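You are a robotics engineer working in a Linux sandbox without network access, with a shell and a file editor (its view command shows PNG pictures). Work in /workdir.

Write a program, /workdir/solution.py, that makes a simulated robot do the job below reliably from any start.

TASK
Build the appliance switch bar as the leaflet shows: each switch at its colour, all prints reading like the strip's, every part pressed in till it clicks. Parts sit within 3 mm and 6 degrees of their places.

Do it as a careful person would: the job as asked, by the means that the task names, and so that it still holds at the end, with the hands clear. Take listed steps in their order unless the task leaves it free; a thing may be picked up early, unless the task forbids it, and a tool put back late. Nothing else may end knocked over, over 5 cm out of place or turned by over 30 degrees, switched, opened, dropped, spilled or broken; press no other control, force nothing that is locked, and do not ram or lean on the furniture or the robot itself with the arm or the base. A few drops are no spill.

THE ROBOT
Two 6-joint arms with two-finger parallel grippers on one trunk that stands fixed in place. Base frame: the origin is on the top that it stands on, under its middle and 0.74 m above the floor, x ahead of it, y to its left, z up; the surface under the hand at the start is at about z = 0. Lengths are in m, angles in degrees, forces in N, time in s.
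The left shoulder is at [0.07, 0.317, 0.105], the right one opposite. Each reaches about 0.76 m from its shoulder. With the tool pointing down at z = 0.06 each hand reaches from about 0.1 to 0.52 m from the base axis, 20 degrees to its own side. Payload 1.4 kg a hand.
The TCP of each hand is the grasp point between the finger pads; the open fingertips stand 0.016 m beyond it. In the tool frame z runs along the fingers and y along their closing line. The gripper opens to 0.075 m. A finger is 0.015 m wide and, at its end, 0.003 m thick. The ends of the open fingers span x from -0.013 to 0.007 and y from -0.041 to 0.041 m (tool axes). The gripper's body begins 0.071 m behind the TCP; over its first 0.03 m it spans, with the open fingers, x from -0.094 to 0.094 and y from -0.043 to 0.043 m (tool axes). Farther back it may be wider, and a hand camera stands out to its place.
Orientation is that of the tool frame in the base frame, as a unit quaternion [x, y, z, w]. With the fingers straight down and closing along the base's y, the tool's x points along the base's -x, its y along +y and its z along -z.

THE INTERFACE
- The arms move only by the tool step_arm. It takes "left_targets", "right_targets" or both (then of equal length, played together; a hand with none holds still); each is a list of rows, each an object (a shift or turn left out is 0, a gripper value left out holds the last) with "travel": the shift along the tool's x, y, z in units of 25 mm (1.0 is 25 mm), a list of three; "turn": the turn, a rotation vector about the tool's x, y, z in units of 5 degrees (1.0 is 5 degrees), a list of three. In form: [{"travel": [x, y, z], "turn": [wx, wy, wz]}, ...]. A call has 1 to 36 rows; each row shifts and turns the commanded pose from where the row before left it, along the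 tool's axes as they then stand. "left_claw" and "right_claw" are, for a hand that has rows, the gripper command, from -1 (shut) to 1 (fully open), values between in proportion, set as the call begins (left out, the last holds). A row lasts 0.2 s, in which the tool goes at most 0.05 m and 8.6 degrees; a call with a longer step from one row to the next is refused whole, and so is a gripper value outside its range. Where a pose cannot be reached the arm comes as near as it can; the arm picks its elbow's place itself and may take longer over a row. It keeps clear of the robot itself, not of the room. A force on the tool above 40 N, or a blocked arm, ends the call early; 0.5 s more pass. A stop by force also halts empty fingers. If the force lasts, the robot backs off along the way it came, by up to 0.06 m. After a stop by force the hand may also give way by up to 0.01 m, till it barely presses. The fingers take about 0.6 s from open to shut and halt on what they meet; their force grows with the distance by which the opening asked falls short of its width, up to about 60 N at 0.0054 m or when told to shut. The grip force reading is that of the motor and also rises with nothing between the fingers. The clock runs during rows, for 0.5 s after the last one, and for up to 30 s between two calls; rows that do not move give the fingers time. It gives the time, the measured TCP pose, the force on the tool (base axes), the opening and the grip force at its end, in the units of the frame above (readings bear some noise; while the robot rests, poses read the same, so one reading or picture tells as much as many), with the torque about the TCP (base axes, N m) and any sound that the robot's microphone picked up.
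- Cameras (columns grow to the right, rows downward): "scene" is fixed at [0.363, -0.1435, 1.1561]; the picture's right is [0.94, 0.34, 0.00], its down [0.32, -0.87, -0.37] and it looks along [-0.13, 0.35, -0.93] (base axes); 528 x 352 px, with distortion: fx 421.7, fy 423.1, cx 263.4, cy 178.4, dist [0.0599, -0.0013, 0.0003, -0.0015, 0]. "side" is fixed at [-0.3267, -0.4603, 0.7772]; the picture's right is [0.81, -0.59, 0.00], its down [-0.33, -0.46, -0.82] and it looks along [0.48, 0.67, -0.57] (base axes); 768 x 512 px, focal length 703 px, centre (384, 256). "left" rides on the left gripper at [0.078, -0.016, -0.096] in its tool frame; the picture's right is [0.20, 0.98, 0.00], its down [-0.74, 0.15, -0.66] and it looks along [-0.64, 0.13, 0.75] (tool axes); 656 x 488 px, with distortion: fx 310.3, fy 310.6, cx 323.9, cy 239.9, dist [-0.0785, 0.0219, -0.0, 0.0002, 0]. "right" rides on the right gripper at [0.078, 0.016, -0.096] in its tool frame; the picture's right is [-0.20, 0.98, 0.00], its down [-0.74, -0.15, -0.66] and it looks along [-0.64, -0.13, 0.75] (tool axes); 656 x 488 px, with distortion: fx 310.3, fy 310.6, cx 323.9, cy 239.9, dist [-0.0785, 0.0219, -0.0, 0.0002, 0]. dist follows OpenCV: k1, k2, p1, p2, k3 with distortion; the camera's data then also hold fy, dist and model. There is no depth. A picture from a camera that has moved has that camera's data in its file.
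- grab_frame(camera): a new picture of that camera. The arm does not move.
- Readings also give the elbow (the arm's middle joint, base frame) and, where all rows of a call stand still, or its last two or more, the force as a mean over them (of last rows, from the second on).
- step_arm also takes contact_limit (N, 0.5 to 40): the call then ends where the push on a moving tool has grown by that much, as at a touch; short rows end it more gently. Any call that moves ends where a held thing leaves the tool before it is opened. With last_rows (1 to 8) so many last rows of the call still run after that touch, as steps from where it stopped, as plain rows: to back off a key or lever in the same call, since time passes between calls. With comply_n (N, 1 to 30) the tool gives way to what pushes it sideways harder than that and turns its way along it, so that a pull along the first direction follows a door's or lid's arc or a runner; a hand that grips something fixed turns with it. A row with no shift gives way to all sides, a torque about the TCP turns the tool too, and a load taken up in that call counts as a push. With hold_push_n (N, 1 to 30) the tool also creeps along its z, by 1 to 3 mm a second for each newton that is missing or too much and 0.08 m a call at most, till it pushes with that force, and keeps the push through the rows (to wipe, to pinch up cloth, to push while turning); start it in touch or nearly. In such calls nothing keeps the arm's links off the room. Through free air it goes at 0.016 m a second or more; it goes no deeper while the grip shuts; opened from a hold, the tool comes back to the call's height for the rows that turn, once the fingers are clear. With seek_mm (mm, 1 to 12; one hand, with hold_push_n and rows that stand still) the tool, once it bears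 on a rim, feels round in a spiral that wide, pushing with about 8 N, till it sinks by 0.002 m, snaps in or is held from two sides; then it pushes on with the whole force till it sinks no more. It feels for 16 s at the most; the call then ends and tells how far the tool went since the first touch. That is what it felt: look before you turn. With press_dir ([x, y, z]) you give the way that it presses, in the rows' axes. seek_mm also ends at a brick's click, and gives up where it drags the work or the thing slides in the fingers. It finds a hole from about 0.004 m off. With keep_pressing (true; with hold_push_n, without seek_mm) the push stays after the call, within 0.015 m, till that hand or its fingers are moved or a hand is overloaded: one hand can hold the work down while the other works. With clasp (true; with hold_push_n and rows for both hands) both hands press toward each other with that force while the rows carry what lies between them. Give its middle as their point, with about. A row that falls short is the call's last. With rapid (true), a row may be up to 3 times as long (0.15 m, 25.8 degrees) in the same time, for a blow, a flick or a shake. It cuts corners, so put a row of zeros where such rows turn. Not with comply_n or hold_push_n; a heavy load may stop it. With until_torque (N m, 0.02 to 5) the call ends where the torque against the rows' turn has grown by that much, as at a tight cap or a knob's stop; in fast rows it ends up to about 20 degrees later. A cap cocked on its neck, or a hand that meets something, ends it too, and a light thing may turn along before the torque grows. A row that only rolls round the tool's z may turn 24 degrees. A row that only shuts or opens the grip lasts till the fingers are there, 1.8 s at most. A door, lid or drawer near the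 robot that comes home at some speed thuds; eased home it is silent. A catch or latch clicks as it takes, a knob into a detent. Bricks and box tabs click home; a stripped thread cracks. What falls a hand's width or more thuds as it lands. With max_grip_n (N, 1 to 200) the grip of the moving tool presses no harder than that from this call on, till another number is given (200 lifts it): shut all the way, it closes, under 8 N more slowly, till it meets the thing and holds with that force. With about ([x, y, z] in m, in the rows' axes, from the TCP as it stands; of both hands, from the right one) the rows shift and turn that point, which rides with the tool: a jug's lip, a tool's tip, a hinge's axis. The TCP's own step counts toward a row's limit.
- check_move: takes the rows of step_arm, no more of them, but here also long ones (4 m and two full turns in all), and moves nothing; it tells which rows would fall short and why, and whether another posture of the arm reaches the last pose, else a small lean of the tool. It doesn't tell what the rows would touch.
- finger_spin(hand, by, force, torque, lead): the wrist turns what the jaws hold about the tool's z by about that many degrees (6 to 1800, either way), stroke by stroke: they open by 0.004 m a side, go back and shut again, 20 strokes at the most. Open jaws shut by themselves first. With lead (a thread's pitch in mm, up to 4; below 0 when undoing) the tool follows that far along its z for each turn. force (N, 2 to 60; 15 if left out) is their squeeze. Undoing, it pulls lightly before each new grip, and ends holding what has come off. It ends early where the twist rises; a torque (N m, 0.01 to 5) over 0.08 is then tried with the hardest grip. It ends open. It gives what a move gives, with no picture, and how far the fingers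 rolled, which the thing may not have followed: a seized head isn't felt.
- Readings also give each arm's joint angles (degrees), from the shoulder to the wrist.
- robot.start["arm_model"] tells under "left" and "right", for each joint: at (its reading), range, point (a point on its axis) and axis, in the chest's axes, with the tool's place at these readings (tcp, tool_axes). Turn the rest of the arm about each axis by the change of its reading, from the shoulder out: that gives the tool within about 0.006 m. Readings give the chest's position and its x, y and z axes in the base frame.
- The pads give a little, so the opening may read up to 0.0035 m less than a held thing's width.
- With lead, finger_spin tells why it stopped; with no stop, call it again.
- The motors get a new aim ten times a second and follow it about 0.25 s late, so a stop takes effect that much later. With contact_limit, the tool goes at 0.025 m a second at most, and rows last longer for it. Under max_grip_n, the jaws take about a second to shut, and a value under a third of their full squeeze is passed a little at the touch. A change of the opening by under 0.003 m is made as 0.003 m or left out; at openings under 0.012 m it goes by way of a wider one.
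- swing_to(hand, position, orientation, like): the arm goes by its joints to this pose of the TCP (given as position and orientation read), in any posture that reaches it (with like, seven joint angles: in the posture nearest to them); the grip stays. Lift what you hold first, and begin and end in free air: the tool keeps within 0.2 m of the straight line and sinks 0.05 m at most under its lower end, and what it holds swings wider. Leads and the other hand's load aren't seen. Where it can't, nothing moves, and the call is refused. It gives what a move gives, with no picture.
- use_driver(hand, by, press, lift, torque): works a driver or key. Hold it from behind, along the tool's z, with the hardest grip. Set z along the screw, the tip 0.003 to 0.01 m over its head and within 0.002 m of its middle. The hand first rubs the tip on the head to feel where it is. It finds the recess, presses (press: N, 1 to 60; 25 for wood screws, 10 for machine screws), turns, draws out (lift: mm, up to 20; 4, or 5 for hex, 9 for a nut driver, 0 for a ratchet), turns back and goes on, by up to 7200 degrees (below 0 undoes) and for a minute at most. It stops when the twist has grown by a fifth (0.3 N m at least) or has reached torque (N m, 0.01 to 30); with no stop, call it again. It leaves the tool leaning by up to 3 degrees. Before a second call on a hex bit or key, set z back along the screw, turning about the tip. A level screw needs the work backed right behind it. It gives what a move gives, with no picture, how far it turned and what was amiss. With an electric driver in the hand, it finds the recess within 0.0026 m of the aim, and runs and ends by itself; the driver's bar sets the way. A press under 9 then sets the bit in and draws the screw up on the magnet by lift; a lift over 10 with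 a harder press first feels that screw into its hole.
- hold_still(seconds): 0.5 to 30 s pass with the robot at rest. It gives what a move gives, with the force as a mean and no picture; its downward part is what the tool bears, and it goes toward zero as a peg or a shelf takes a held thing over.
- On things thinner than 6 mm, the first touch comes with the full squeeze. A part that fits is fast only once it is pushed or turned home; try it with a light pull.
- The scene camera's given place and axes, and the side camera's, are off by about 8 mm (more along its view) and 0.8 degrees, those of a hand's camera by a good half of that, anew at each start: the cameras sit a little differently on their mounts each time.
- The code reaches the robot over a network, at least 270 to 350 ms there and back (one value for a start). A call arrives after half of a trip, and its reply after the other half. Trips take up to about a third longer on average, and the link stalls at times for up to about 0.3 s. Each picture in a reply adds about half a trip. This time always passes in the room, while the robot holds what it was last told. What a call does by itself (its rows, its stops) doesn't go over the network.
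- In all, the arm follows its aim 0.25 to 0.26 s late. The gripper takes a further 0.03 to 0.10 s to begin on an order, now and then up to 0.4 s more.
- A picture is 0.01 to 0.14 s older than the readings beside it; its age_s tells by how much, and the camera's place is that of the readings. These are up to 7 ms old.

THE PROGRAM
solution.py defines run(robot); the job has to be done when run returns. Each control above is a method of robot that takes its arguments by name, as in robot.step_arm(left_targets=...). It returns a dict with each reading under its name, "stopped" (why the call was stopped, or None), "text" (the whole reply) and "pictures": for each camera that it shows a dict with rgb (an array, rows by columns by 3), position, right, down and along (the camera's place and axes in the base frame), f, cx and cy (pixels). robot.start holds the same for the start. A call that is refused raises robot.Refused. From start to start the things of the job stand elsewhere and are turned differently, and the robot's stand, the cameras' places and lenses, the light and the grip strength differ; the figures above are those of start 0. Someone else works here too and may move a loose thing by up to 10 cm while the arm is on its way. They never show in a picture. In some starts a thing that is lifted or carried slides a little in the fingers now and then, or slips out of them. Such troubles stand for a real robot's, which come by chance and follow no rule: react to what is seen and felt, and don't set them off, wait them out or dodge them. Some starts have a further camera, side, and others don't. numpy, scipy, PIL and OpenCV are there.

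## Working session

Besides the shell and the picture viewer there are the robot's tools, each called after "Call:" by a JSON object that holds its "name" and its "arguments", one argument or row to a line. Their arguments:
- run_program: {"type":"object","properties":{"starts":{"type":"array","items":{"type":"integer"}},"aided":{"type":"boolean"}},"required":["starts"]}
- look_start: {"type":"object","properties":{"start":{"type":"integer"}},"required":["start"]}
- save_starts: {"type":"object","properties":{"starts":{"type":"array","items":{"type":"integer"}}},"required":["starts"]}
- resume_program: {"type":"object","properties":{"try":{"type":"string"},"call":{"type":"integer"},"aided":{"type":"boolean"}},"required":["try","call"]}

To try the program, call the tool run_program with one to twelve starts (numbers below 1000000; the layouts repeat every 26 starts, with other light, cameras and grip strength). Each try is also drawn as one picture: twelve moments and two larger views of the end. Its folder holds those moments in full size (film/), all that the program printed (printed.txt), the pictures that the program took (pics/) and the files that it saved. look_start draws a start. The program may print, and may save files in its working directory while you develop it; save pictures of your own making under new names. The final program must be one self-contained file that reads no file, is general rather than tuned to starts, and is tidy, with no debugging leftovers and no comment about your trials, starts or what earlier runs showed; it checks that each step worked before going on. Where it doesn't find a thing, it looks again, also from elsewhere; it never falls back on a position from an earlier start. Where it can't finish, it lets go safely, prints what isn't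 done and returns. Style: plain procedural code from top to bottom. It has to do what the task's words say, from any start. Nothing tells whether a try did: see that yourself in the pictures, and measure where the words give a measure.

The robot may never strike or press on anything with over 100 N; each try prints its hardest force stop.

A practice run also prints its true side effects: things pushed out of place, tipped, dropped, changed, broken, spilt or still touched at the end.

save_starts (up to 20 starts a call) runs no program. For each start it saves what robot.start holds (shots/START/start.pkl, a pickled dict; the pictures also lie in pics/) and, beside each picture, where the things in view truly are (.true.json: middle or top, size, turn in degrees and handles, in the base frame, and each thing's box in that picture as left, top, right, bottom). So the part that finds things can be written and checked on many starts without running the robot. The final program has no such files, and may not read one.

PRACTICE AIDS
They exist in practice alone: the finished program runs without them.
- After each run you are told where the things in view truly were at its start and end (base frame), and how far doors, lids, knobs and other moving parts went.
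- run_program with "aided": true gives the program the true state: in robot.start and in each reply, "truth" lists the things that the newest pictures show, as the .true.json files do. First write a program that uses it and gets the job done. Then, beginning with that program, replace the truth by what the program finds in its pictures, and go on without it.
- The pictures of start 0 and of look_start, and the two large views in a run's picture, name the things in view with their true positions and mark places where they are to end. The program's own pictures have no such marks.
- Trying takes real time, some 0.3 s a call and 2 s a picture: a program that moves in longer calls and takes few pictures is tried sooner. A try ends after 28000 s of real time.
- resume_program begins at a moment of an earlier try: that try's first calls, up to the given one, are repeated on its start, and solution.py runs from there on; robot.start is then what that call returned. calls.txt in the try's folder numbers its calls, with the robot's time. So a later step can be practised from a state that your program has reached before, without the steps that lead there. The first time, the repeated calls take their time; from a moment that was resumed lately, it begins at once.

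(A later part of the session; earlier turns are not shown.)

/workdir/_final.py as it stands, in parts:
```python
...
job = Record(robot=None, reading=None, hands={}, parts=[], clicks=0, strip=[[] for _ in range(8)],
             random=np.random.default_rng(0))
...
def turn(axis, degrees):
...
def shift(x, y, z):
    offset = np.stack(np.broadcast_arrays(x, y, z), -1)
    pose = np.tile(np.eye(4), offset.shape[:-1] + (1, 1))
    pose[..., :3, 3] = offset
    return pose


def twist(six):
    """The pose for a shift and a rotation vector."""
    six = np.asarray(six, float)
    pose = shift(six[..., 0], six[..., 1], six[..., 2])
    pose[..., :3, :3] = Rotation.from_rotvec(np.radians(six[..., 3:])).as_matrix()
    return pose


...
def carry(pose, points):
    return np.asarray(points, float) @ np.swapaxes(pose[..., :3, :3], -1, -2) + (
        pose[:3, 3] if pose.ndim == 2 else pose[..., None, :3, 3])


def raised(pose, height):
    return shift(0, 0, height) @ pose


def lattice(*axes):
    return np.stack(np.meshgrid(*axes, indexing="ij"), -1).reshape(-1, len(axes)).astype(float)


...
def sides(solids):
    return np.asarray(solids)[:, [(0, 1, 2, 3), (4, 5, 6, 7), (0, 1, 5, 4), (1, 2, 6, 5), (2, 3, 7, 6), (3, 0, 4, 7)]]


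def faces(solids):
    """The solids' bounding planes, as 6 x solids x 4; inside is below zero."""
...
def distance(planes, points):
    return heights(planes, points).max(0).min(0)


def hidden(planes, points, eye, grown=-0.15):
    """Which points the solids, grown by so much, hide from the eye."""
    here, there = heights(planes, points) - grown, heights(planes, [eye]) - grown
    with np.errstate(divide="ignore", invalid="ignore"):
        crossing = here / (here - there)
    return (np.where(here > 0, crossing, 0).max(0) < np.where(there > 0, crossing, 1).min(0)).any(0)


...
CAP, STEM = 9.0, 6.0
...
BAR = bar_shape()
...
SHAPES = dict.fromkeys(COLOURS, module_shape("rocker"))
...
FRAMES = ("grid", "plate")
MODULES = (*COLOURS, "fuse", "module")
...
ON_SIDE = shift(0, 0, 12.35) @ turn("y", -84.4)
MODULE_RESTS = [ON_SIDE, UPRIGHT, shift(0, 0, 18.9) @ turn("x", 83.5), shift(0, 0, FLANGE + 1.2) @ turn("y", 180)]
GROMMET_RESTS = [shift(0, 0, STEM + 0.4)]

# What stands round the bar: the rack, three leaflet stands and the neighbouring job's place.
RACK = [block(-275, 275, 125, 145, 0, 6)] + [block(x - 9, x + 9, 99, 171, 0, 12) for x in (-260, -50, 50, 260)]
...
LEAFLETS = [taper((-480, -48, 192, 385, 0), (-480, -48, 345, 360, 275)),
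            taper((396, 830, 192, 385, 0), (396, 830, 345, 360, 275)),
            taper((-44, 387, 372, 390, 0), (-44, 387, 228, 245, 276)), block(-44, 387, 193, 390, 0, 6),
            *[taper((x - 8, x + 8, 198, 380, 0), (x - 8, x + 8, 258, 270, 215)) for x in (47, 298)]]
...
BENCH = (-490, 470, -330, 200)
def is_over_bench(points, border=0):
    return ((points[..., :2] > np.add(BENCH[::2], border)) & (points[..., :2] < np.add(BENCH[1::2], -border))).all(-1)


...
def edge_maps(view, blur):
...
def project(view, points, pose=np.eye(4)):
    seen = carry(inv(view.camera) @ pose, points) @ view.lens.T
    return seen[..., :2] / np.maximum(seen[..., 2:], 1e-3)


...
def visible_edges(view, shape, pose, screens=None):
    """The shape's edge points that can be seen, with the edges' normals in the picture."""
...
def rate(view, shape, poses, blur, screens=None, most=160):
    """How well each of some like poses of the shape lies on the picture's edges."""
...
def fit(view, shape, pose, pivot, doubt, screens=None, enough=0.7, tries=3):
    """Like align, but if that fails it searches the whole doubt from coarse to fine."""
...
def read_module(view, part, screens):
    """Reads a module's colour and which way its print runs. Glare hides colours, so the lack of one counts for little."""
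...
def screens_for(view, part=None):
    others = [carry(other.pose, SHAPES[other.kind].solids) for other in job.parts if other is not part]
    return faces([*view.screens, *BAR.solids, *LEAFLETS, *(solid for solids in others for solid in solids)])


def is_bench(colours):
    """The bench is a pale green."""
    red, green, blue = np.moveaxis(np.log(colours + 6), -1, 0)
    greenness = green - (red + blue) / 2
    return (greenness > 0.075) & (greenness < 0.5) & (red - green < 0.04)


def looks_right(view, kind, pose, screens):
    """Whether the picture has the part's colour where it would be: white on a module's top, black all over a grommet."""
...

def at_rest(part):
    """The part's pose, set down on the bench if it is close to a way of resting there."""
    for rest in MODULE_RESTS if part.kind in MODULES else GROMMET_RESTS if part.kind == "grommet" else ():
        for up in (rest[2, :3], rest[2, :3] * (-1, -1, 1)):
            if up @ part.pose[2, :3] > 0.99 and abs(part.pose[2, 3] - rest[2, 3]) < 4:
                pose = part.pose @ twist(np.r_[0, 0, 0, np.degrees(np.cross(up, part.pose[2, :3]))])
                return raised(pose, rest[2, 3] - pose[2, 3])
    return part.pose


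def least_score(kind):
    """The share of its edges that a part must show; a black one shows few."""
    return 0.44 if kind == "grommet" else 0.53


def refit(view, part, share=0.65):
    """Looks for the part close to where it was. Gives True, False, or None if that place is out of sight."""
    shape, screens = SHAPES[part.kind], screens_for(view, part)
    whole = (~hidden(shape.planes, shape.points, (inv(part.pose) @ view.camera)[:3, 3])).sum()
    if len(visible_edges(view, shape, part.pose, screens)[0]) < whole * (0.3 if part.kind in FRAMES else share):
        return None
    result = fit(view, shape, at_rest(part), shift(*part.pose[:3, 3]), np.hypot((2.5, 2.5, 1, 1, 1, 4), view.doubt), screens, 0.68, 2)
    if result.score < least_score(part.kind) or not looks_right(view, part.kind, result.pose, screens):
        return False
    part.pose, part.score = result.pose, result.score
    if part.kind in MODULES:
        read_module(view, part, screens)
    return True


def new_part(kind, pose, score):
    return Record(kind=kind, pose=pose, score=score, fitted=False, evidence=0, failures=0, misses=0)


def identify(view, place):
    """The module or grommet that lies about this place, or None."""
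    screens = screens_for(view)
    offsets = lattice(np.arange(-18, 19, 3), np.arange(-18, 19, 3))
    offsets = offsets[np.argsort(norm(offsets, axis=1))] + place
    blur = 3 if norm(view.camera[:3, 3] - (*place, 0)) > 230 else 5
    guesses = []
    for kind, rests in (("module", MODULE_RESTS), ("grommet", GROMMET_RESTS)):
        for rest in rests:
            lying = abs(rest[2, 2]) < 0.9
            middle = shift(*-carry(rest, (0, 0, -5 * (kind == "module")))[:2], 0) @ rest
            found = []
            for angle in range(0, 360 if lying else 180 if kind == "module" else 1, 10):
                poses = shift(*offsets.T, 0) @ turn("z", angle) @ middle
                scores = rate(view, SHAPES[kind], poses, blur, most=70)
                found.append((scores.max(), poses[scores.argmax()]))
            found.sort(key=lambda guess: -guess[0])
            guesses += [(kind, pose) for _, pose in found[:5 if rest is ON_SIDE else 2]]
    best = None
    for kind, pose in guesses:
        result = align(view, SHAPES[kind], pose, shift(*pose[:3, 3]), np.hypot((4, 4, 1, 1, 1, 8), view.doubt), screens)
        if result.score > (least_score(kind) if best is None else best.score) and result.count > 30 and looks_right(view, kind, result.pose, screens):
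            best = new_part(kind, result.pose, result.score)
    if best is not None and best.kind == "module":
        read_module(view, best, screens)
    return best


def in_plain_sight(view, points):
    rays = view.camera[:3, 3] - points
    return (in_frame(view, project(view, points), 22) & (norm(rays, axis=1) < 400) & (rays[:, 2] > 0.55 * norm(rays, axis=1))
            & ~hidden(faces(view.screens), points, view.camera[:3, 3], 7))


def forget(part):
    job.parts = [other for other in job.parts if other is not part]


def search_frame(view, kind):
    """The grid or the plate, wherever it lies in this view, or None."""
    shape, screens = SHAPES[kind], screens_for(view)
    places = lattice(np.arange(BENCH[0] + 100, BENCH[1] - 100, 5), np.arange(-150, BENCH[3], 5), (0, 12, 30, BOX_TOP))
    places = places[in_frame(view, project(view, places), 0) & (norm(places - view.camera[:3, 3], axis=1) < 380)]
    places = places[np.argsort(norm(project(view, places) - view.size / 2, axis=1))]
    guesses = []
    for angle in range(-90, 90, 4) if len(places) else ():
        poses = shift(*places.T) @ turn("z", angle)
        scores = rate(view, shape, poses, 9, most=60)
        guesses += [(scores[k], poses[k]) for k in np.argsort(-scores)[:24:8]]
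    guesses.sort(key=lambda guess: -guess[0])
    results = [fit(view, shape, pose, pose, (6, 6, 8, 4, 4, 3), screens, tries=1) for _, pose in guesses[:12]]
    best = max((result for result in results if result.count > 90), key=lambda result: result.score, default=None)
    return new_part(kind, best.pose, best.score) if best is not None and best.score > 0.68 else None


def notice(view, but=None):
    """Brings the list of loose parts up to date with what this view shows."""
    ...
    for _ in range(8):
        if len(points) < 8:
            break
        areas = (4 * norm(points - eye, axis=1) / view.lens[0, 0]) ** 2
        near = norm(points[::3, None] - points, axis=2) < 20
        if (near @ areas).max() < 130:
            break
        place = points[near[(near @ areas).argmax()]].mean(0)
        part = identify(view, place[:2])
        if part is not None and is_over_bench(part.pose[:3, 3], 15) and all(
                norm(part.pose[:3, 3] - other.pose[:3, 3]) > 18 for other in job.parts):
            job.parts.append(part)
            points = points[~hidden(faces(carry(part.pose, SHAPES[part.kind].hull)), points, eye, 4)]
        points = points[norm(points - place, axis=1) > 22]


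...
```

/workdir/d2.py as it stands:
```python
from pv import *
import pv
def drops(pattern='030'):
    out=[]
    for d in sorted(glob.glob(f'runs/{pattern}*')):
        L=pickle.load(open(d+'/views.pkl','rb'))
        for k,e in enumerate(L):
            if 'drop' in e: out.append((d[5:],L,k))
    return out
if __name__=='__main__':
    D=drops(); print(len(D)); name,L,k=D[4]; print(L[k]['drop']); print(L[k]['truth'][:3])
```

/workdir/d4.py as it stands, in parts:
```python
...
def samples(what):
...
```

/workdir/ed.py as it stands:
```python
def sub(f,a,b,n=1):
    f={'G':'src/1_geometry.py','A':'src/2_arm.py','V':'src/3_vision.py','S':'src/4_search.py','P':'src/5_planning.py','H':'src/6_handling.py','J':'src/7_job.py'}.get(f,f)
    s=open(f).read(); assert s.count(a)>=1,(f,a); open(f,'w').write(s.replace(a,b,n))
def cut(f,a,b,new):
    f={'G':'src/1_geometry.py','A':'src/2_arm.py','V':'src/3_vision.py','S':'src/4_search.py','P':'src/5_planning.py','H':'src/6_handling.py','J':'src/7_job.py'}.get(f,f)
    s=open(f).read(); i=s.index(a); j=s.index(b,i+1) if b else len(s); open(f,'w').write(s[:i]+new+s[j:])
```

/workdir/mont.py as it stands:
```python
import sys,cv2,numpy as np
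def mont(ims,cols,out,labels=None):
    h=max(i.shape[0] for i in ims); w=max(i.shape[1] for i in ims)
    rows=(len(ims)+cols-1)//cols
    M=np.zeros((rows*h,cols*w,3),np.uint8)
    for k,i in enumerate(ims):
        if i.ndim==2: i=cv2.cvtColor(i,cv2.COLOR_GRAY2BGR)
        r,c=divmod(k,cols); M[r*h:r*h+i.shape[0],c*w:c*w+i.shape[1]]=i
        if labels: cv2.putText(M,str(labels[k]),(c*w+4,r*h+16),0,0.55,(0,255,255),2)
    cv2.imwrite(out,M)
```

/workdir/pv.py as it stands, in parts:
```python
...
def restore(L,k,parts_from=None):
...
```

```bash
cd /workdir; python - <<'E'
from ed import *
sub('G','''GROMMET_RESTS = [shift(0, 0, STEM + 0.4)]
''','''GROMMET_RESTS = [shift(0, 0, STEM + 0.4), shift(0, 0, 9.95) @ turn("y", 51), shift(0, 0, 12.8) @ turn("y", 90),
                 shift(0, 0, CAP) @ turn("y", 180)]
RESTS = dict.fromkeys(MODULES, MODULE_RESTS) | {"grommet": GROMMET_RESTS, "grid": [], "plate": []}
''')
cut('V','def at_rest(part):','def least_score','''def at_rest(part):
    """The part's pose, set down on the bench, if it is close to a way of resting there."""
    up = part.pose[2, :3]
    for rest in RESTS[part.kind]:
        ups = (rest @ turn("z", np.arange(0, 360, 3 if part.kind == "grommet" else 180)))[:, 2, :3]
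        if (ups @ up).max() > 0.99 and abs(part.pose[2, 3] - rest[2, 3]) < 4:
            pose = part.pose @ twist(np.r_[0, 0, 0, np.degrees(np.cross(ups[(ups @ up).argmax()], up))])
            return raised(pose, rest[2, 3] - pose[2, 3])
    return None


''')
cut('V','def refit(view','def in_plain_sight','''def new_part(kind, pose, score):
    return Record(kind=kind, pose=pose, score=score, fitted=False, evidence=0, failures=0, misses=0)


def best_of(parts):
    return max(filter(None, parts), key=lambda part: part.score, default=None)


def match(view, kind, places, turns, screens, doubt, tried, tries=0):
    """The part that fits the picture best at one of the places, turned in one of the ways, or None."""
    shape, guesses = SHAPES[kind], []
    places = places[np.argsort(norm(places - places.mean(0), axis=1))]
    blur = 9 if kind in FRAMES else 3 if norm(view.camera[:3, 3] - places[0]) > 230 and not tries else 5
    for turned in turns:
        poses = shift(*places.T) @ turned
        scores = rate(view, shape, poses, blur, most=70)
        guesses.append((scores.max(), poses[scores.argmax()]))
    guesses.sort(key=lambda guess: -guess[0])
    results = [fit(view, shape, pose, shift(*pose[:3, 3]), np.hypot(doubt, view.doubt), screens, tries=tries) for _, pose in guesses[:tried]]
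    return best_of(new_part(kind, result.pose, result.score) for result in results if result.score > least_score(kind)
                   and result.count > (90 if kind in FRAMES else 30) and looks_right(view, kind, result.pose, screens))


def identify(view, place, screens, kinds=("module", "grommet")):
    """The module or grommet that rests on the bench about this place, or None."""
    places, found = lattice(np.arange(-18, 19, 3), np.arange(-18, 19, 3), [0]) + (*place[:2], 0), []
    for kind in kinds:
        for rest in RESTS[kind]:
            angles = np.arange(0, 360 if abs(rest[2, 2]) < 0.9 else 180 if kind == "module" else 1, 10)
            turns = turn("z", angles) @ shift(*-carry(rest, (0, 0, -5 * (kind == "module")))[:2], 0) @ rest
            found.append(match(view, kind, places, turns, screens, (4, 4, 1, 1, 1, 8), 5 if rest is ON_SIDE else 2))
    return best_of(found)


def refit(view, part, share=0.65):
    """Looks for the part close to where it was. Gives True, False, or None if that place is out of sight."""
    shape, screens = SHAPES[part.kind], screens_for(view, part)
    whole = (~hidden(shape.planes, shape.points, (inv(part.pose) @ view.camera)[:3, 3])).sum()
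    if len(visible_edges(view, shape, part.pose, screens)[0]) < whole * (0.3 if part.kind in FRAMES else share):
        return None
    pose, doubt = at_rest(part), (2.5, 2.5, 1, 1, 1, 4)
    if pose is None:
        pose, doubt = part.pose, doubt if part.kind in FRAMES and part.pose[2, 2] > 0.999 else (3, 3, 3, 4, 4, 4)
    result = fit(view, shape, pose, shift(*pose[:3, 3]), np.hypot(doubt, view.doubt), screens, 0.68, 2)
    if part.kind == "grommet":
        rival = identify(view, pose[:3, 3], screens, ["grommet"])
        result = rival if rival is not None and rival.score > result.score + 0.05 else result
    if result.score < least_score(part.kind) or not looks_right(view, part.kind, result.pose, screens):
        return False
    part.pose, part.score = result.pose, result.score
    if part.kind in MODULES:
        read_module(view, part, screens)
    return True


''')
sub('V','''        part = identify(view, place[:2])
        if part is not None and is_over_bench(part.pose[:3, 3], 15) and all(
                norm(part.pose[:3, 3] - other.pose[:3, 3]) > 18 for other in job.parts):
            job.parts.append(part)
''','''        part = identify(view, place, screens_for(view))
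        if adopt(view, part):
''')
sub('V','''def search_frame(view, kind):''','''def adopt(view, part):
    """Adds a part that was found to the list, unless it is on it already."""
    if part is None or not is_over_bench(part.pose[:3, 3], 6) or any(
            norm(part.pose[:3, 3] - other.pose[:3, 3]) < 18 for other in job.parts if other.kind not in FRAMES):
        return False
    if part.kind in MODULES:
        read_module(view, part, screens_for(view))
    job.parts.append(part)
    return True


def search_fallen(view, kind):
    """A module or grommet in any pose, on or against whatever stands on the bench, or None."""
    screens = screens_for(view)
    known = faces([*BAR.solids, *RACK, *LEAFLETS, *(solid for part in job.parts for solid in carry(part.pose, SHAPES[part.kind].solids))])
    bench = is_bench(view.rgb)
    brightness = view.rgb.mean(2) / np.median(view.rgb.mean(2)[bench]) if bench.any() else bench
    like = ~bench & (view.rgb[..., 0] < 1.2 * view.rgb[..., 1]) & ((brightness < 0.7) == (kind == "grommet"))
    like = cv2.blur(like.astype(np.float32), (25, 25))
    places = lattice(np.arange(*BENCH[:2], 4), np.arange(*BENCH[2:], 4), (13, 31, 70, 84))
    places = places[in_plain_sight(view, places) & (norm(places - view.camera[:3, 3], axis=1) < 300)]
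    x, y = project(view, places).astype(int).T
    places = places[like[y, x] > 0.35]
    gap = np.minimum(distance(known, places), places[:, 2])
    places = places[(gap > 4) & (gap < 20) & ~hidden(screens, places, view.camera[:3, 3], -3)]
    places = places[np.argsort(norm(places - view.camera[:3, 3], axis=1))]
    spins = job.random.normal(size=(1500 if kind == "module" else 200, 4))
    turns = twist(np.c_[np.zeros((len(spins), 3)), np.degrees(Rotation.from_quat(spins).as_rotvec())]) @ shift(0, 0, 5 * (kind == "module"))
    best = None
    while len(places) > 5 and (best is None or best.score < 0.75):
        near = norm(places - places[0], axis=1) < 60
        dbg('   window', places[0], near.sum())
        best = best_of([best, match(view, kind, places[near], turns, screens, (4, 4, 6, 8, 8, 8), 6, 1)])
        places = places[~near]
    return best


def search_frame(view, kind):''')
E
cat > d5.py <<'E'
from d4 import *
import pv
g=pv.__dict__; W=[0]
def dbg(*a): W[0]+=1
g['dbg']=dbg
if __name__=='__main__':
    S=[s for s in samples('module') if (s[3][2]>19.5 and abs(s[3][2]-53)>2) or min(abs(s[4]-t) for t in (0,84,180))>3]
    print(len(S)); ims=[];lab=[]
    S=S[int(sys.argv[1])::int(sys.argv[2])]
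    for name,L,k,c,tilt,_ in S:
        v=restore(L,k); r=v.camera[:3,3]-c
        if norm(r)>290: continue
        job.parts=[p for p in job.parts if p.fitted or p.kind in FRAMES or norm(p.pose[:3,3]-c)>25]
        notice(v); near=[p for p in job.parts if p.kind not in FRAMES and norm(p.pose[:3,3]-c)<25]
        job.parts=[p for p in job.parts if all(p is not q for q in near)]
        W[0]=0;t=time.time(); p=search_fallen(v,'module')
        print(name[9:],k,'tilt',tilt,c.round(),'d %.0f'%norm(r),'| plain',[round(q.score,2) for q in near],'| %.0fs w%d'%(time.time()-t,W[0]),p and ('%.2f'%p.score,(carry(p.pose,(0,0,-5))-c).round(),round(np.degrees(np.arccos(p.pose[2,2])))),flush=True)
E
export OMP_NUM_THREADS=1; (timeout 550 python d5.py 0 2 > o1.txt 2>&1 & timeout 550 python d5.py 1 2 > o2.txt 2>&1; wait); cat o1.txt o2.txt | sed 's/np.float64//g; s/array//g'
```

```text
34
0 56 tilt 89 [-28. 190.  14.] d 196 | plain [(0.73)] | 1s w1 ('0.93', ([ 0., -0., -3.]), 93)
0 58 tilt 89 [-28. 190.  14.] d 197 | plain [(0.59)] | 1s w1 ('0.80', ([ 60., -58.,  18.]), 13)
0 63 tilt 89 [-28. 190.  14.] d 269 | plain [] | 1s w1 ('0.75', ([ -15., -192.,   45.]), 157)
17 66 tilt 85 [ 48. 141.  33.] d 230 | plain [] | 3s w3 ('1.00', ([ -13., -123.,   -9.]), 45)
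17 71 tilt 164 [230. 130.  26.] d 185 | plain [] | 2s w1 ('0.89', ([ -0.,  -0., -18.]), 7)
17 73 tilt 164 [230. 130.  26.] d 185 | plain [(0.65)] | 7s w8 ('0.67', ([-116.,  -80.,    7.]), 143)
17 82 tilt 85 [ 48. 141.  33.] d 271 | plain [] | 10s w11 ('0.91', ([ 2.,  2., -3.]), 85)
17 87 tilt 151 [-203.  116.   23.] d 200 | plain [] | 4s w6 ('0.69', ([ 72., -67.,  42.]), 75)
18 81 tilt 104 [233. 136.  28.] d 221 | plain [] | 3s w2 ('0.93', ([ 2.,  5., -4.]), 108)
18 83 tilt 104 [233. 136.  28.] d 182 | plain [(0.64)] | 8s w10 ('0.68', ([  5.,  -4., -20.]), 6)
2 63 tilt 0 [135.  47.  35.] d 173 | plain [(0.6)] | 4s w4 ('0.86', ([-55., -83.,  -5.]), 150)
2 73 tilt 0 [-26. -16.  74.] d 176 | plain [] | 8s w9 ('0.88', ([-80.,  57., -56.]), 144)
2 75 tilt 0 [-26. -16.  74.] d 182 | plain [] | 2s w2 ('1.00', ([-63.,  46., -43.]), 39)
2 89 tilt 0 [-26. -16.  74.] d 151 | plain [] | 11s w12 ('0.76', ([  7.,  82., -61.]), 141)
7 68 tilt 80 [113. 134.  24.] d 190 | plain [] | 3s w2 ('0.76', ([  2.,   1., -24.]), 25)
7 70 tilt 80 [113. 134.  24.] d 184 | plain [(0.64)] | 3s w2 ('0.79', ([ 0., -0.,  1.]), 80)
9 129 tilt 100 [-18. 115.  15.] d 248 | plain [(0.58)] | 2s w1 ('0.76', ([110., -99.,  70.]), 19)
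34
0 57 tilt 89 [-28. 190.  14.] d 237 | plain [] | 3s w3 ('0.96', ([ 0., -0., -3.]), 91)
0 62 tilt 89 [-28. 190.  14.] d 286 | plain [] | 11s w12 ('0.89', ([-0.,  3., -2.]), 90)
17 67 tilt 85 [ 48. 141.  33.] d 181 | plain [] | 4s w4 ('0.84', ([-2.,  1., -3.]), 86)
17 72 tilt 164 [230. 130.  26.] d 182 | plain [] | 2s w1 ('0.85', ([  5.,  -0., -20.]), 8)
17 78 tilt 85 [ 48. 141.  33.] d 263 | plain [] | 1s w1 ('0.80', ([  14., -151.,   52.]), 85)
17 86 tilt 151 [-203.  116.   23.] d 192 | plain [] | 1s w1 ('0.86', ([-0.,  1., -3.]), 151)
17 88 tilt 151 [-203.  116.   23.] d 239 | plain [] | 5s w5 ('0.67', ([-23.,  19., -10.]), 52)
18 82 tilt 104 [233. 136.  28.] d 183 | plain [] | 3s w2 ('0.78', ([ -7.,  15., -15.]), 137)
2 62 tilt 0 [135.  47.  35.] d 213 | plain [] | 11s w11 ('0.71', ([ 11.,  18., -19.]), 30)
2 64 tilt 0 [135.  47.  35.] d 213 | plain [(0.75)] | 3s w2 ('0.90', ([ 3., -0., -3.]), 2)
2 74 tilt 0 [-26. -16.  74.] d 134 | plain [] | 3s w2 ('0.80', ([ 10.,   5., -34.]), 17)
2 80 tilt 0 [-26. -16.  74.] d 185 | plain [] | 3s w2 ('0.76', ([108., -22., -44.]), 128)
2 90 tilt 0 [-26. -16.  74.] d 154 | plain [] | 3s w2 ('0.79', ([-58., -24., -49.]), 152)
7 69 tilt 80 [113. 134.  24.] d 187 | plain [(0.58)] | 3s w2 ('0.82', ([ 6., -2., -7.]), 153)
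9 128 tilt 100 [-18. 115.  15.] d 272 | plain [(0.59)] | 4s w3 ('0.83', ([ -23., -106.,   20.]), 26)
9 130 tilt 100 [-18. 115.  15.] d 231 | plain [(0.57)] | 6s w5 ('0.76', ([ 3.,  0., -2.]), 101)
```

```bash
cd /workdir; python - <<'E'
from ed import *
cut('V','def match(view','def identify','''def shown_share(view, kind, pose, screens):
    """How much of what a part turns to the camera is in sight."""
    shape = SHAPES[kind]
    whole = (~hidden(shape.planes, shape.points, (inv(pose) @ view.camera)[:3, 3])).sum()
    return len(visible_edges(view, shape, pose, screens)[0]) / whole


def fixtures(kind):
    """The planes of what a part of this kind could lie on or against."""
    parts = [carry(part.pose, SHAPES[part.kind].solids) for part in job.parts if part.kind != kind and part.kind in FRAMES or part.fitted]
    return faces([*BAR.solids, *RACK, *LEAFLETS, *(solid for solids in parts for solid in solids)])


def could_lie(kind, pose, planes, leeway):
    """Whether the part would neither float nor be sunk into something."""
    points = carry(pose, SHAPES[kind].points)
    return -leeway < min(distance(planes, points).min(), points[:, 2].min()) < leeway + 4


def match(view, kind, places, turns, screens, doubt, tried, tries=0):
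    """The part that fits the picture best at one of the places, turned in one of the ways, or None."""
    shape, planes, guesses = SHAPES[kind], fixtures(kind), []
    places = places[np.argsort(norm(places - places.mean(0), axis=1))]
    blur = 9 if kind in FRAMES else 3 if norm(view.camera[:3, 3] - places[0]) > 230 and not tries else 5
    for turned in turns:
        poses = shift(*places.T) @ turned
        scores = rate(view, shape, poses, blur, most=70)
        guesses.append((scores.max(), poses[scores.argmax()]))
    guesses.sort(key=lambda guess: -guess[0])
    results = [fit(view, shape, pose, shift(*pose[:3, 3]), np.hypot(doubt, view.doubt), screens, tries=tries) for _, pose in guesses[:tried]]
    return best_of(new_part(kind, result.pose, result.score) for result in results if result.score > least_score(kind)
                   and shown_share(view, kind, result.pose, screens) > (0.6 if tries and kind not in FRAMES else 0.3)
                   and could_lie(kind, result.pose, planes, 2.8 + view.doubt[2]) and looks_right(view, kind, result.pose, screens))


''')
sub('V','''    whole = (~hidden(shape.planes, shape.points, (inv(part.pose) @ view.camera)[:3, 3])).sum()
    if len(visible_edges(view, shape, part.pose, screens)[0]) < whole * (0.3 if part.kind in FRAMES else share):
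''','''    if shown_share(view, part.kind, part.pose, screens) < (0.3 if part.kind in FRAMES else share):
''')
sub('V','''    known = faces([*BAR.solids, *RACK, *LEAFLETS, *(solid for part in job.parts for solid in carry(part.pose, SHAPES[part.kind].solids))])
''','')
sub('V','distance(known, places), places[:, 2])','distance(fixtures(kind), places), places[:, 2])')
sub('V','best.score < 0.75','best.score < 0.95')
sub('V','(4, 4, 6, 8, 8, 8), 6, 1)','(4, 4, 6, 8, 8, 8), 10, 1)')
E
sed -i 's/        W\[0\]=0;t=time.time(); p=search_fallen(v,.module.)/&; ims.append(draw(v,[(SHAPES["module"],p.pose)] if p else [],2,around(v,p.pose[:3,3] if p else c,60))); lab.append("%s %d %.2f"%(name[9:],k,p.score if p else 0))/' d5.py; echo "    mont(ims,6,'v/a%s.png'%sys.argv[1],lab)" >> d5.py
export OMP_NUM_THREADS=1; (timeout 550 python d5.py 0 2 > o1.txt 2>&1 & timeout 550 python d5.py 1 2 > o2.txt 2>&1; wait); cat o1.txt o2.txt | sed 's/np.float64//g; s/array//g'
```

```text
34
0 56 tilt 89 [-28. 190.  14.] d 196 | plain [(0.73)] | 9s w10 ('0.93', ([ 0., -1., -2.]), 90)
0 58 tilt 89 [-28. 190.  14.] d 197 | plain [(0.59)] | 9s w9 ('0.69', ([ 67., -67.,  17.]), 19)
0 63 tilt 89 [-28. 190.  14.] d 269 | plain [] | 16s w16 ('0.69', ([-52.,  -0.,  19.]), 50)
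17 66 tilt 85 [ 48. 141.  33.] d 230 | plain [] | 13s w13 ('0.93', ([-0.,  3., -2.]), 84)
17 71 tilt 164 [230. 130.  26.] d 185 | plain [] | 6s w6 ('0.86', ([ 2., -3., 12.]), 14)
17 73 tilt 164 [230. 130.  26.] d 185 | plain [(0.65)] | 8s w8 ('0.66', ([8., 8., 5.]), 93)
17 82 tilt 85 [ 48. 141.  33.] d 271 | plain [] | 12s w12 ('0.62', ([-90., -22.,  -1.]), 88)
17 87 tilt 151 [-203.  116.   23.] d 200 | plain [] | 6s w6 ('0.91', ([-1.,  0., -3.]), 150)
18 81 tilt 104 [233. 136.  28.] d 221 | plain [] | 13s w10 ('0.94', ([ 2.,  5., -4.]), 108)
18 83 tilt 104 [233. 136.  28.] d 182 | plain [(0.64)] | 10s w10 ('0.67', ([  4.,  -3., -13.]), 178)
2 63 tilt 0 [135.  47.  35.] d 173 | plain [] | 2s w1 ('0.99', ([-1., -1., -1.]), 5)
2 73 tilt 0 [-26. -16.  74.] d 176 | plain [] | 12s w12 ('0.67', ([ 26., -29.,  -6.]), 17)
2 75 tilt 0 [-26. -16.  74.] d 182 | plain [] | 10s w11 ('0.74', ([ 1.,  0., -1.]), 1)
2 89 tilt 0 [-26. -16.  74.] d 151 | plain [] | 14s w14 ('0.64', ([-34.,   5.,  12.]), 48)
7 68 tilt 80 [113. 134.  24.] d 190 | plain [] | 8s w6 ('0.70', ([38., -7.,  0.]), 10)
7 70 tilt 80 [113. 134.  24.] d 184 | plain [(0.64)] | 7s w7 ('0.72', ([ 1., -1.,  5.]), 80)
9 129 tilt 100 [-18. 115.  15.] d 248 | plain [(0.58)] | 21s w18 ('0.62', ([  16., -134.,   52.]), 69)
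34
0 57 tilt 89 [-28. 190.  14.] d 237 | plain [] | 4s w3 ('0.96', ([ 0., -0., -3.]), 91)
0 62 tilt 89 [-28. 190.  14.] d 286 | plain [] | 16s w16 ('0.87', ([-0.,  3., -2.]), 90)
17 67 tilt 85 [ 48. 141.  33.] d 181 | plain [] | 12s w11 ('0.84', ([-2.,  1., -3.]), 86)
17 72 tilt 164 [230. 130.  26.] d 182 | plain [] | 10s w9 ('0.85', ([ 4., -3., 11.]), 11)
17 78 tilt 85 [ 48. 141.  33.] d 263 | plain [] | 12s w13 ('0.68', ([ -99., -176.,   -2.]), 88)
17 86 tilt 151 [-203.  116.   23.] d 192 | plain [] | 6s w7 None
17 88 tilt 151 [-203.  116.   23.] d 239 | plain [] | 5s w5 ('0.83', ([-2.,  3., -4.]), 153)
18 82 tilt 104 [233. 136.  28.] d 183 | plain [] | 9s w8 ('0.67', ([ 7., -8.,  7.]), 40)
2 62 tilt 0 [135.  47.  35.] d 213 | plain [] | 13s w11 ('0.70', ([-62.,  71.,   2.]), 41)
2 64 tilt 0 [135.  47.  35.] d 213 | plain [] | 12s w11 ('0.92', ([ 3., -0., -3.]), 2)
2 74 tilt 0 [-26. -16.  74.] d 134 | plain [] | 11s w10 ('0.71', ([  5., 198., -42.]), 47)
2 80 tilt 0 [-26. -16.  74.] d 185 | plain [] | 20s w19 ('0.90', ([-1., -1., -2.]), 1)
2 90 tilt 0 [-26. -16.  74.] d 154 | plain [] | 13s w13 ('0.66', ([-55.,  15.,  12.]), 34)
7 69 tilt 80 [113. 134.  24.] d 187 | plain [(0.58)] | 12s w12 ('0.67', ([ 0., -2.,  2.]), 79)
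9 128 tilt 100 [-18. 115.  15.] d 272 | plain [(0.59)] | 19s w20 ('0.80', ([-0., -1., -0.]), 100)
9 130 tilt 100 [-18. 115.  15.] d 231 | plain [(0.57)] | 7s w5 ('1.00', ([ 0., -0., -1.]), 101)
```

View /workdir/v/a0.png

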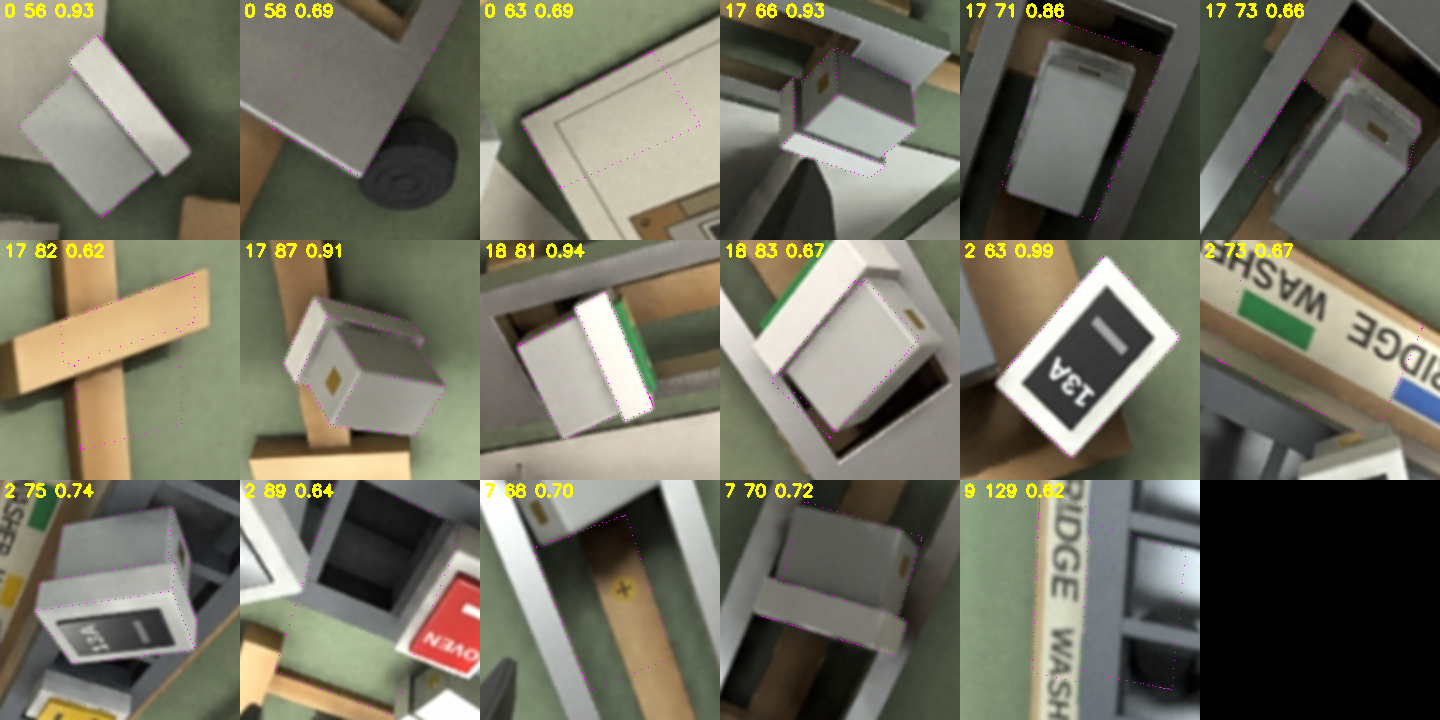

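```bash
cd /workdir; python - <<'E'
from ed import *
cut('V','def shown_share(view','def fixtures','')
sub('V','''    if shown_share(view, part.kind, part.pose, screens) < (0.3 if part.kind in FRAMES else share):
''','''    whole = (~hidden(shape.planes, shape.points, (inv(part.pose) @ view.camera)[:3, 3])).sum()
    if len(visible_edges(view, shape, part.pose, screens)[0]) < whole * (0.3 if part.kind in FRAMES else share):
''')
sub('V','''                   and shown_share(view, kind, result.pose, screens) > (0.6 if tries and kind not in FRAMES else 0.3)
''','''                   and result.count > (95 if tries and kind != "grommet" else 30)
''')
sub('V','''        best = best_of([best, match(view, kind, places[near], turns, screens, (4, 4, 6, 8, 8, 8), 10, 1)])
''','''        ray = places[near].mean(0) - view.camera[:3, 3]
        oblique = np.abs(turns[:, :3, 2] @ ray) < 0.92 * norm(ray)
        best = best_of([best, match(view, kind, places[near], turns[oblique], screens, (4, 4, 6, 8, 8, 8), 10, 1)])
''')
E
export OMP_NUM_THREADS=1; (timeout 550 python d5.py 0 2 > o1.txt 2>&1 & timeout 550 python d5.py 1 2 > o2.txt 2>&1; wait); cat o1.txt o2.txt | sed 's/np.float64//g; s/array//g' | sort -n -k1,1 -k2,2
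```

```text
0 56 tilt 89 [-28. 190.  14.] d 196 | plain [(0.73)] | 11s w10 ('0.93', ([ 0., -1., -2.]), 90)
0 57 tilt 89 [-28. 190.  14.] d 237 | plain [] | 6s w3 ('0.96', ([ 0., -0., -3.]), 91)
0 58 tilt 89 [-28. 190.  14.] d 197 | plain [(0.59)] | 16s w9 ('0.63', ([ 13., -13.,  -3.]), 80)
0 62 tilt 89 [-28. 190.  14.] d 286 | plain [] | 22s w16 ('0.87', ([-0.,  3., -2.]), 90)
0 63 tilt 89 [-28. 190.  14.] d 269 | plain [] | 25s w16 ('0.76', ([ 0., -0., -0.]), 90)
2 62 tilt 0 [135.  47.  35.] d 213 | plain [] | 13s w11 ('0.65', ([-63.,  71.,   2.]), 43)
2 63 tilt 0 [135.  47.  35.] d 173 | plain [] | 10s w11 ('0.76', ([-6.,  4.,  3.]), 76)
2 64 tilt 0 [135.  47.  35.] d 213 | plain [] | 10s w11 ('0.92', ([ 3., -0., -3.]), 1)
2 73 tilt 0 [-26. -16.  74.] d 176 | plain [] | 11s w12 ('0.64', ([ 5., -1., -4.]), 104)
2 74 tilt 0 [-26. -16.  74.] d 134 | plain [] | 9s w10 ('0.64', ([-86., 124., -51.]), 53)
2 75 tilt 0 [-26. -16.  74.] d 182 | plain [] | 9s w11 ('0.76', ([ 2.,  0., -1.]), 0)
2 80 tilt 0 [-26. -16.  74.] d 185 | plain [] | 18s w19 ('0.70', ([81., 19.,  6.]), 108)
2 89 tilt 0 [-26. -16.  74.] d 151 | plain [] | 12s w14 ('0.54', ([-96., 108., -52.]), 36)
2 90 tilt 0 [-26. -16.  74.] d 154 | plain [] | 11s w13 ('0.62', ([-51.,   1.,  12.]), 77)
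7 68 tilt 80 [113. 134.  24.] d 190 | plain [] | 7s w6 ('0.66', ([-20.,  -0.,   3.]), 101)
7 69 tilt 80 [113. 134.  24.] d 187 | plain [(0.58)] | 11s w12 ('0.61', ([ 7., 12., 10.]), 80)
7 70 tilt 80 [113. 134.  24.] d 184 | plain [(0.64)] | 6s w7 ('0.77', ([ 0., -1.,  2.]), 80)
9 128 tilt 100 [-18. 115.  15.] d 272 | plain [(0.59)] | 17s w20 ('0.64', ([-1., -3.,  2.]), 6)
9 129 tilt 100 [-18. 115.  15.] d 248 | plain [(0.58)] | 17s w18 ('0.64', ([ -14., -118.,   23.]), 64)
9 130 tilt 100 [-18. 115.  15.] d 231 | plain [(0.57)] | 14s w15 ('0.75', ([ 0.,  1., -1.]), 106)
17 66 tilt 85 [ 48. 141.  33.] d 230 | plain [] | 16s w13 ('0.93', ([-0.,  3., -2.]), 84)
17 67 tilt 85 [ 48. 141.  33.] d 181 | plain [] | 13s w11 ('0.84', ([-2.,  1., -3.]), 86)
17 71 tilt 164 [230. 130.  26.] d 185 | plain [] | 11s w6 ('0.68', ([-0., -1.,  0.]), 165)
17 72 tilt 164 [230. 130.  26.] d 182 | plain [] | 19s w9 ('0.75', ([-4.,  7., -4.]), 83)
17 73 tilt 164 [230. 130.  26.] d 185 | plain [(0.65)] | 10s w8 ('0.66', ([-113.,  -80.,    8.]), 145)
17 78 tilt 85 [ 48. 141.  33.] d 263 | plain [] | 22s w13 ('0.73', ([ 3., 25.,  4.]), 122)
17 82 tilt 85 [ 48. 141.  33.] d 271 | plain [] | 22s w12 ('0.70', ([ -64., -156.,   38.]), 19)
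17 86 tilt 151 [-203.  116.   23.] d 192 | plain [] | 15s w7 None
17 87 tilt 151 [-203.  116.   23.] d 200 | plain [] | 9s w6 ('0.91', ([-1.,  0., -3.]), 150)
17 88 tilt 151 [-203.  116.   23.] d 239 | plain [] | 9s w5 ('0.64', ([22., 75., 10.]), 142)
18 81 tilt 104 [233. 136.  28.] d 221 | plain [] | 12s w10 ('0.95', ([ 1.,  3., -1.]), 108)
18 82 tilt 104 [233. 136.  28.] d 183 | plain [] | 14s w8 ('0.62', ([1., 4., 3.]), 98)
18 83 tilt 104 [233. 136.  28.] d 182 | plain [(0.64)] | 9s w10 ('0.56', ([148., -56.,   0.]), 129)
34
34
```

```bash
cd /workdir; python - <<'E'
from ed import *
cut('V','def match(view','def identify','''def match(view, kind, places, turns, screens, doubt, tried, blur):
    """The fits that pass for a part at one of the places, turned in one of the ways."""
    shape, planes, guesses = SHAPES[kind], fixtures(kind), []
    places = places[np.argsort(norm(places - places.mean(0), axis=1))]
    for turned in turns:
        poses = shift(*places.T) @ turned
        scores = rate(view, shape, poses, blur, most=70)
        guesses.append((scores.max(), poses[scores.argmax()]))
    guesses.sort(key=lambda guess: -guess[0])
    results = [fit(view, shape, pose, shift(*pose[:3, 3]), np.hypot(doubt, view.doubt), screens, tries=int(blur > 5))
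               for _, pose in guesses[:tried]]
    return [new_part(kind, result.pose, result.score) for result in results
            if result.score > least_score(kind) and result.count > (80 if blur > 5 and kind != "grommet" else 30)
            and could_lie(kind, result.pose, planes, 2.8 + view.doubt[2]) and looks_right(view, kind, result.pose, screens)]


''')
sub('V','''            found.append(match(view, kind, places, turns, screens, (4, 4, 1, 1, 1, 8), 5 if rest is ON_SIDE else 2))
''','''            found += match(view, kind, places, turns, screens, (4, 4, 1, 1, 1, 8), 5 if rest is ON_SIDE else 2, blur)
''')
sub('V','''+ (*place[:2], 0), []
''','''+ (*place[:2], 0), []
    blur = 3 if norm(view.camera[:3, 3] - (*place[:2], 0)) > 230 else 5
''')
cut('V','def search_fallen','def search_frame','''def plain_share(view, kind, pose, plain):
    """How much of the part's blank faces lies on plain pixels."""
    a, b = lattice((0.2, 0.4, 0.6, 0.8), (0.25, 0.5, 0.75)).T
    points = (np.c_[a * b, a * (1 - b), (1 - a) * (1 - b), (1 - a) * b] @ sides(SHAPES[kind].solids)).reshape(-1, 3)
    eye = (inv(pose) @ view.camera)[:3, 3]
    points = points[(points[:, 2] < 10) & ~hidden(SHAPES[kind].planes, points, eye)]
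    x, y = np.clip(project(view, points, pose), 0, view.size - 1).astype(int).T
    return (plain[y, x].sum() + 2) / (len(points) + 4)


def search_fallen(view, kind):
    """A module or grommet in any pose, on or against whatever stands on the bench, or None."""
    screens, eye, bench = screens_for(view), view.camera[:3, 3], is_bench(view.rgb)
    brightness = view.rgb.mean(2) / np.median(view.rgb.mean(2)[bench]) if bench.any() else bench
    edge_maps(view, 9)
    plain = ~bench & (view.rgb[..., 0] < 1.17 * view.rgb[..., 1]) & (np.max(view.edge_maps[0], 0) < 0.5)
    plain &= brightness < 0.8 if kind == "grommet" else brightness > 0.35
    places = lattice(np.arange(*BENCH[:2], 4), np.arange(*BENCH[2:], 4), (13, 31, 70, 84))
    places = places[in_plain_sight(view, places) & (norm(places - eye, axis=1) < 300)]
    x, y = project(view, places).astype(int).T
    places = places[cv2.blur(plain.astype(np.float32), (25, 25))[y, x] > 0.25]
    gap = np.minimum(distance(fixtures(kind), places), places[:, 2])
    places = places[(gap > 4) & (gap < 20) & ~hidden(screens, places, eye, -3)]
    spins = Rotation.from_quat(job.random.normal(size=(200 if kind == "grommet" else 1200, 4)))
    turns = twist(np.degrees(np.c_[np.zeros((len(spins), 3)), spins.as_rotvec()])) @ shift(0, 0, 5 * (kind in MODULES))
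    found = []
    while len(places) > 5:
        near = norm(places - places[0], axis=1) < 55
        dbg('   window', places[0], near.sum())
        for part in match(view, kind, places[near], turns, screens, (4, 4, 6, 8, 8, 8), TRIED, BLUR):
            part.raw = part.score; part.plain = plain_share(view, kind, part.pose, plain)
            part.score *= part.plain
            found.append(part)
        places = places[~near]
    return found


''')
E
cat > d5.py <<'E'
from d4 import *
import pv
g=pv.__dict__; W=[0]
def dbg(*a): W[0]+=1
g['dbg']=dbg; g['TRIED']=int(sys.argv[3]); g['BLUR']=int(sys.argv[4])
if __name__=='__main__':
    S=[s for s in samples('module') if (s[3][2]>19.5 and abs(s[3][2]-53)>2) or min(abs(s[4]-t) for t in (0,84,180))>3]
    S=S[int(sys.argv[1])::int(sys.argv[2])]
    for name,L,k,c,tilt,nm in S:
        v=restore(L,k); r=v.camera[:3,3]-c; kind=nm.split()[0]
        if norm(r)>290: continue
        job.parts=[p for p in job.parts if p.fitted or p.kind in FRAMES or norm(p.pose[:3,3]-c)>25]
        notice(v); job.parts=[p for p in job.parts if p.fitted or p.kind in FRAMES or norm(p.pose[:3,3]-c)>25]
        W[0]=0;t=time.time(); F=search_fallen(v,kind)
        ok=lambda p: norm(carry(p.pose,(0,0,-4))-c)<7 and abs(np.degrees(np.arccos(p.pose[2,2]))-tilt)<10
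        f=lambda p: '%.2f=%.2f*%.2f'%(p.score,p.raw,p.plain) if p else '-'
        b=best_of(p for p in F if not ok(p))
        print(name[9:],k,kind,'t',tilt,'d %.0f'%norm(r),'%.0fs w%d'%(time.time()-t,W[0]),'| true',f(best_of(filter(ok,F))),'| false',f(b),b and '%.0f'%norm(b.pose[:3,3]-c),flush=True)
E
export OMP_NUM_THREADS=1; (timeout 550 python d5.py 0 2 16 9 > o1.txt 2>&1 & timeout 550 python d5.py 1 2 16 9 > o2.txt 2>&1; wait); cat o1.txt o2.txt | sort -n -k1,1 -k2,2
```

```text
0 56 fuse t 89 d 196 11s w13 | true 0.56=0.95*0.59 | false 0.50=0.62*0.81 170
0 57 fuse t 89 d 237 13s w15 | true - | false 0.40=0.59*0.67 78
0 58 fuse t 89 d 197 10s w11 | true 0.53=0.70*0.75 | false 0.60=0.67*0.90 85
0 62 fuse t 89 d 286 19s w20 | true 0.54=0.88*0.62 | false 0.45=0.66*0.69 186
0 63 fuse t 89 d 269 15s w15 | true 0.56=0.75*0.75 | false 0.52=0.67*0.77 50
2 62 fuse t 0 d 213 13s w14 | true 0.29=0.83*0.35 | false 0.36=0.81*0.44 63
2 63 fuse t 0 d 173 13s w14 | true 0.06=0.80*0.07 | false 0.52=0.59*0.88 194
2 64 fuse t 0 d 213 13s w15 | true 0.46=0.81*0.57 | false 0.22=0.66*0.33 68
2 73 fuse t 0 d 176 16s w17 | true 0.25=0.78*0.32 | false 0.41=0.67*0.62 108
2 74 fuse t 0 d 134 12s w13 | true - | false 0.55=0.57*0.96 203
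2 75 fuse t 0 d 182 12s w14 | true 0.50=0.74*0.67 | false 0.31=0.56*0.56 17
2 80 fuse t 0 d 185 18s w18 | true 0.45=0.80*0.56 | false 0.44=0.92*0.48 68
2 89 fuse t 0 d 151 14s w14 | true 0.71=0.81*0.88 | false 0.32=0.59*0.54 158
2 90 fuse t 0 d 154 12s w13 | true 0.54=0.80*0.68 | false 0.34=0.69*0.50 52
7 68 fuse t 80 d 190 10s w10 | true 0.77=0.89*0.87 | false 0.42=0.71*0.59 21
7 69 fuse t 80 d 187 14s w14 | true 0.41=0.76*0.54 | false 0.56=0.59*0.96 218
7 70 fuse t 80 d 184 10s w10 | true 0.72=0.86*0.85 | false 0.38=0.58*0.65 8
9 128 fuse t 100 d 272 20s w22 | true 0.63=0.76*0.82 | false 0.47=0.65*0.71 125
9 129 fuse t 100 d 248 21s w20 | true - | false 0.51=0.58*0.87 117
9 130 fuse t 100 d 231 18s w18 | true 0.46=0.85*0.54 | false 0.45=0.63*0.71 141
17 66 fuse t 85 d 230 15s w16 | true 0.71=0.93*0.77 | false 0.34=0.58*0.58 144
17 67 fuse t 85 d 181 13s w14 | true 0.64=0.84*0.77 | false 0.43=0.64*0.67 119
17 71 fuse t 164 d 185 8s w7 | true 0.28=0.66*0.43 | false 0.48=0.80*0.60 4
17 72 fuse t 164 d 182 14s w13 | true 0.42=0.82*0.51 | false 0.36=0.56*0.65 15
17 73 fuse t 164 d 185 11s w11 | true - | false 0.51=0.58*0.88 7
17 78 fuse t 85 d 263 16s w18 | true 0.66=0.80*0.83 | false 0.53=0.83*0.63 188
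17 82 fuse t 85 d 271 14s w15 | true 0.28=0.56*0.50 | false 0.52=0.66*0.79 170
17 86 green t 151 d 192 7s w7 | true 0.32=0.86*0.38 | false 0.09=0.54*0.16 4
17 87 green t 151 d 200 5s w5 | true 0.58=0.91*0.64 | false - None
17 88 green t 151 d 239 6s w6 | true - | false 0.33=0.55*0.60 92
18 81 green t 104 d 221 14s w13 | true 0.57=0.70*0.81 | false 0.30=0.69*0.43 6
18 82 green t 104 d 183 10s w9 | true 0.51=0.79*0.64 | false 0.55=0.58*0.95 9
18 83 green t 104 d 182 11s w11 | true 0.68=0.92*0.73 | false 0.49=0.63*0.78 158
```

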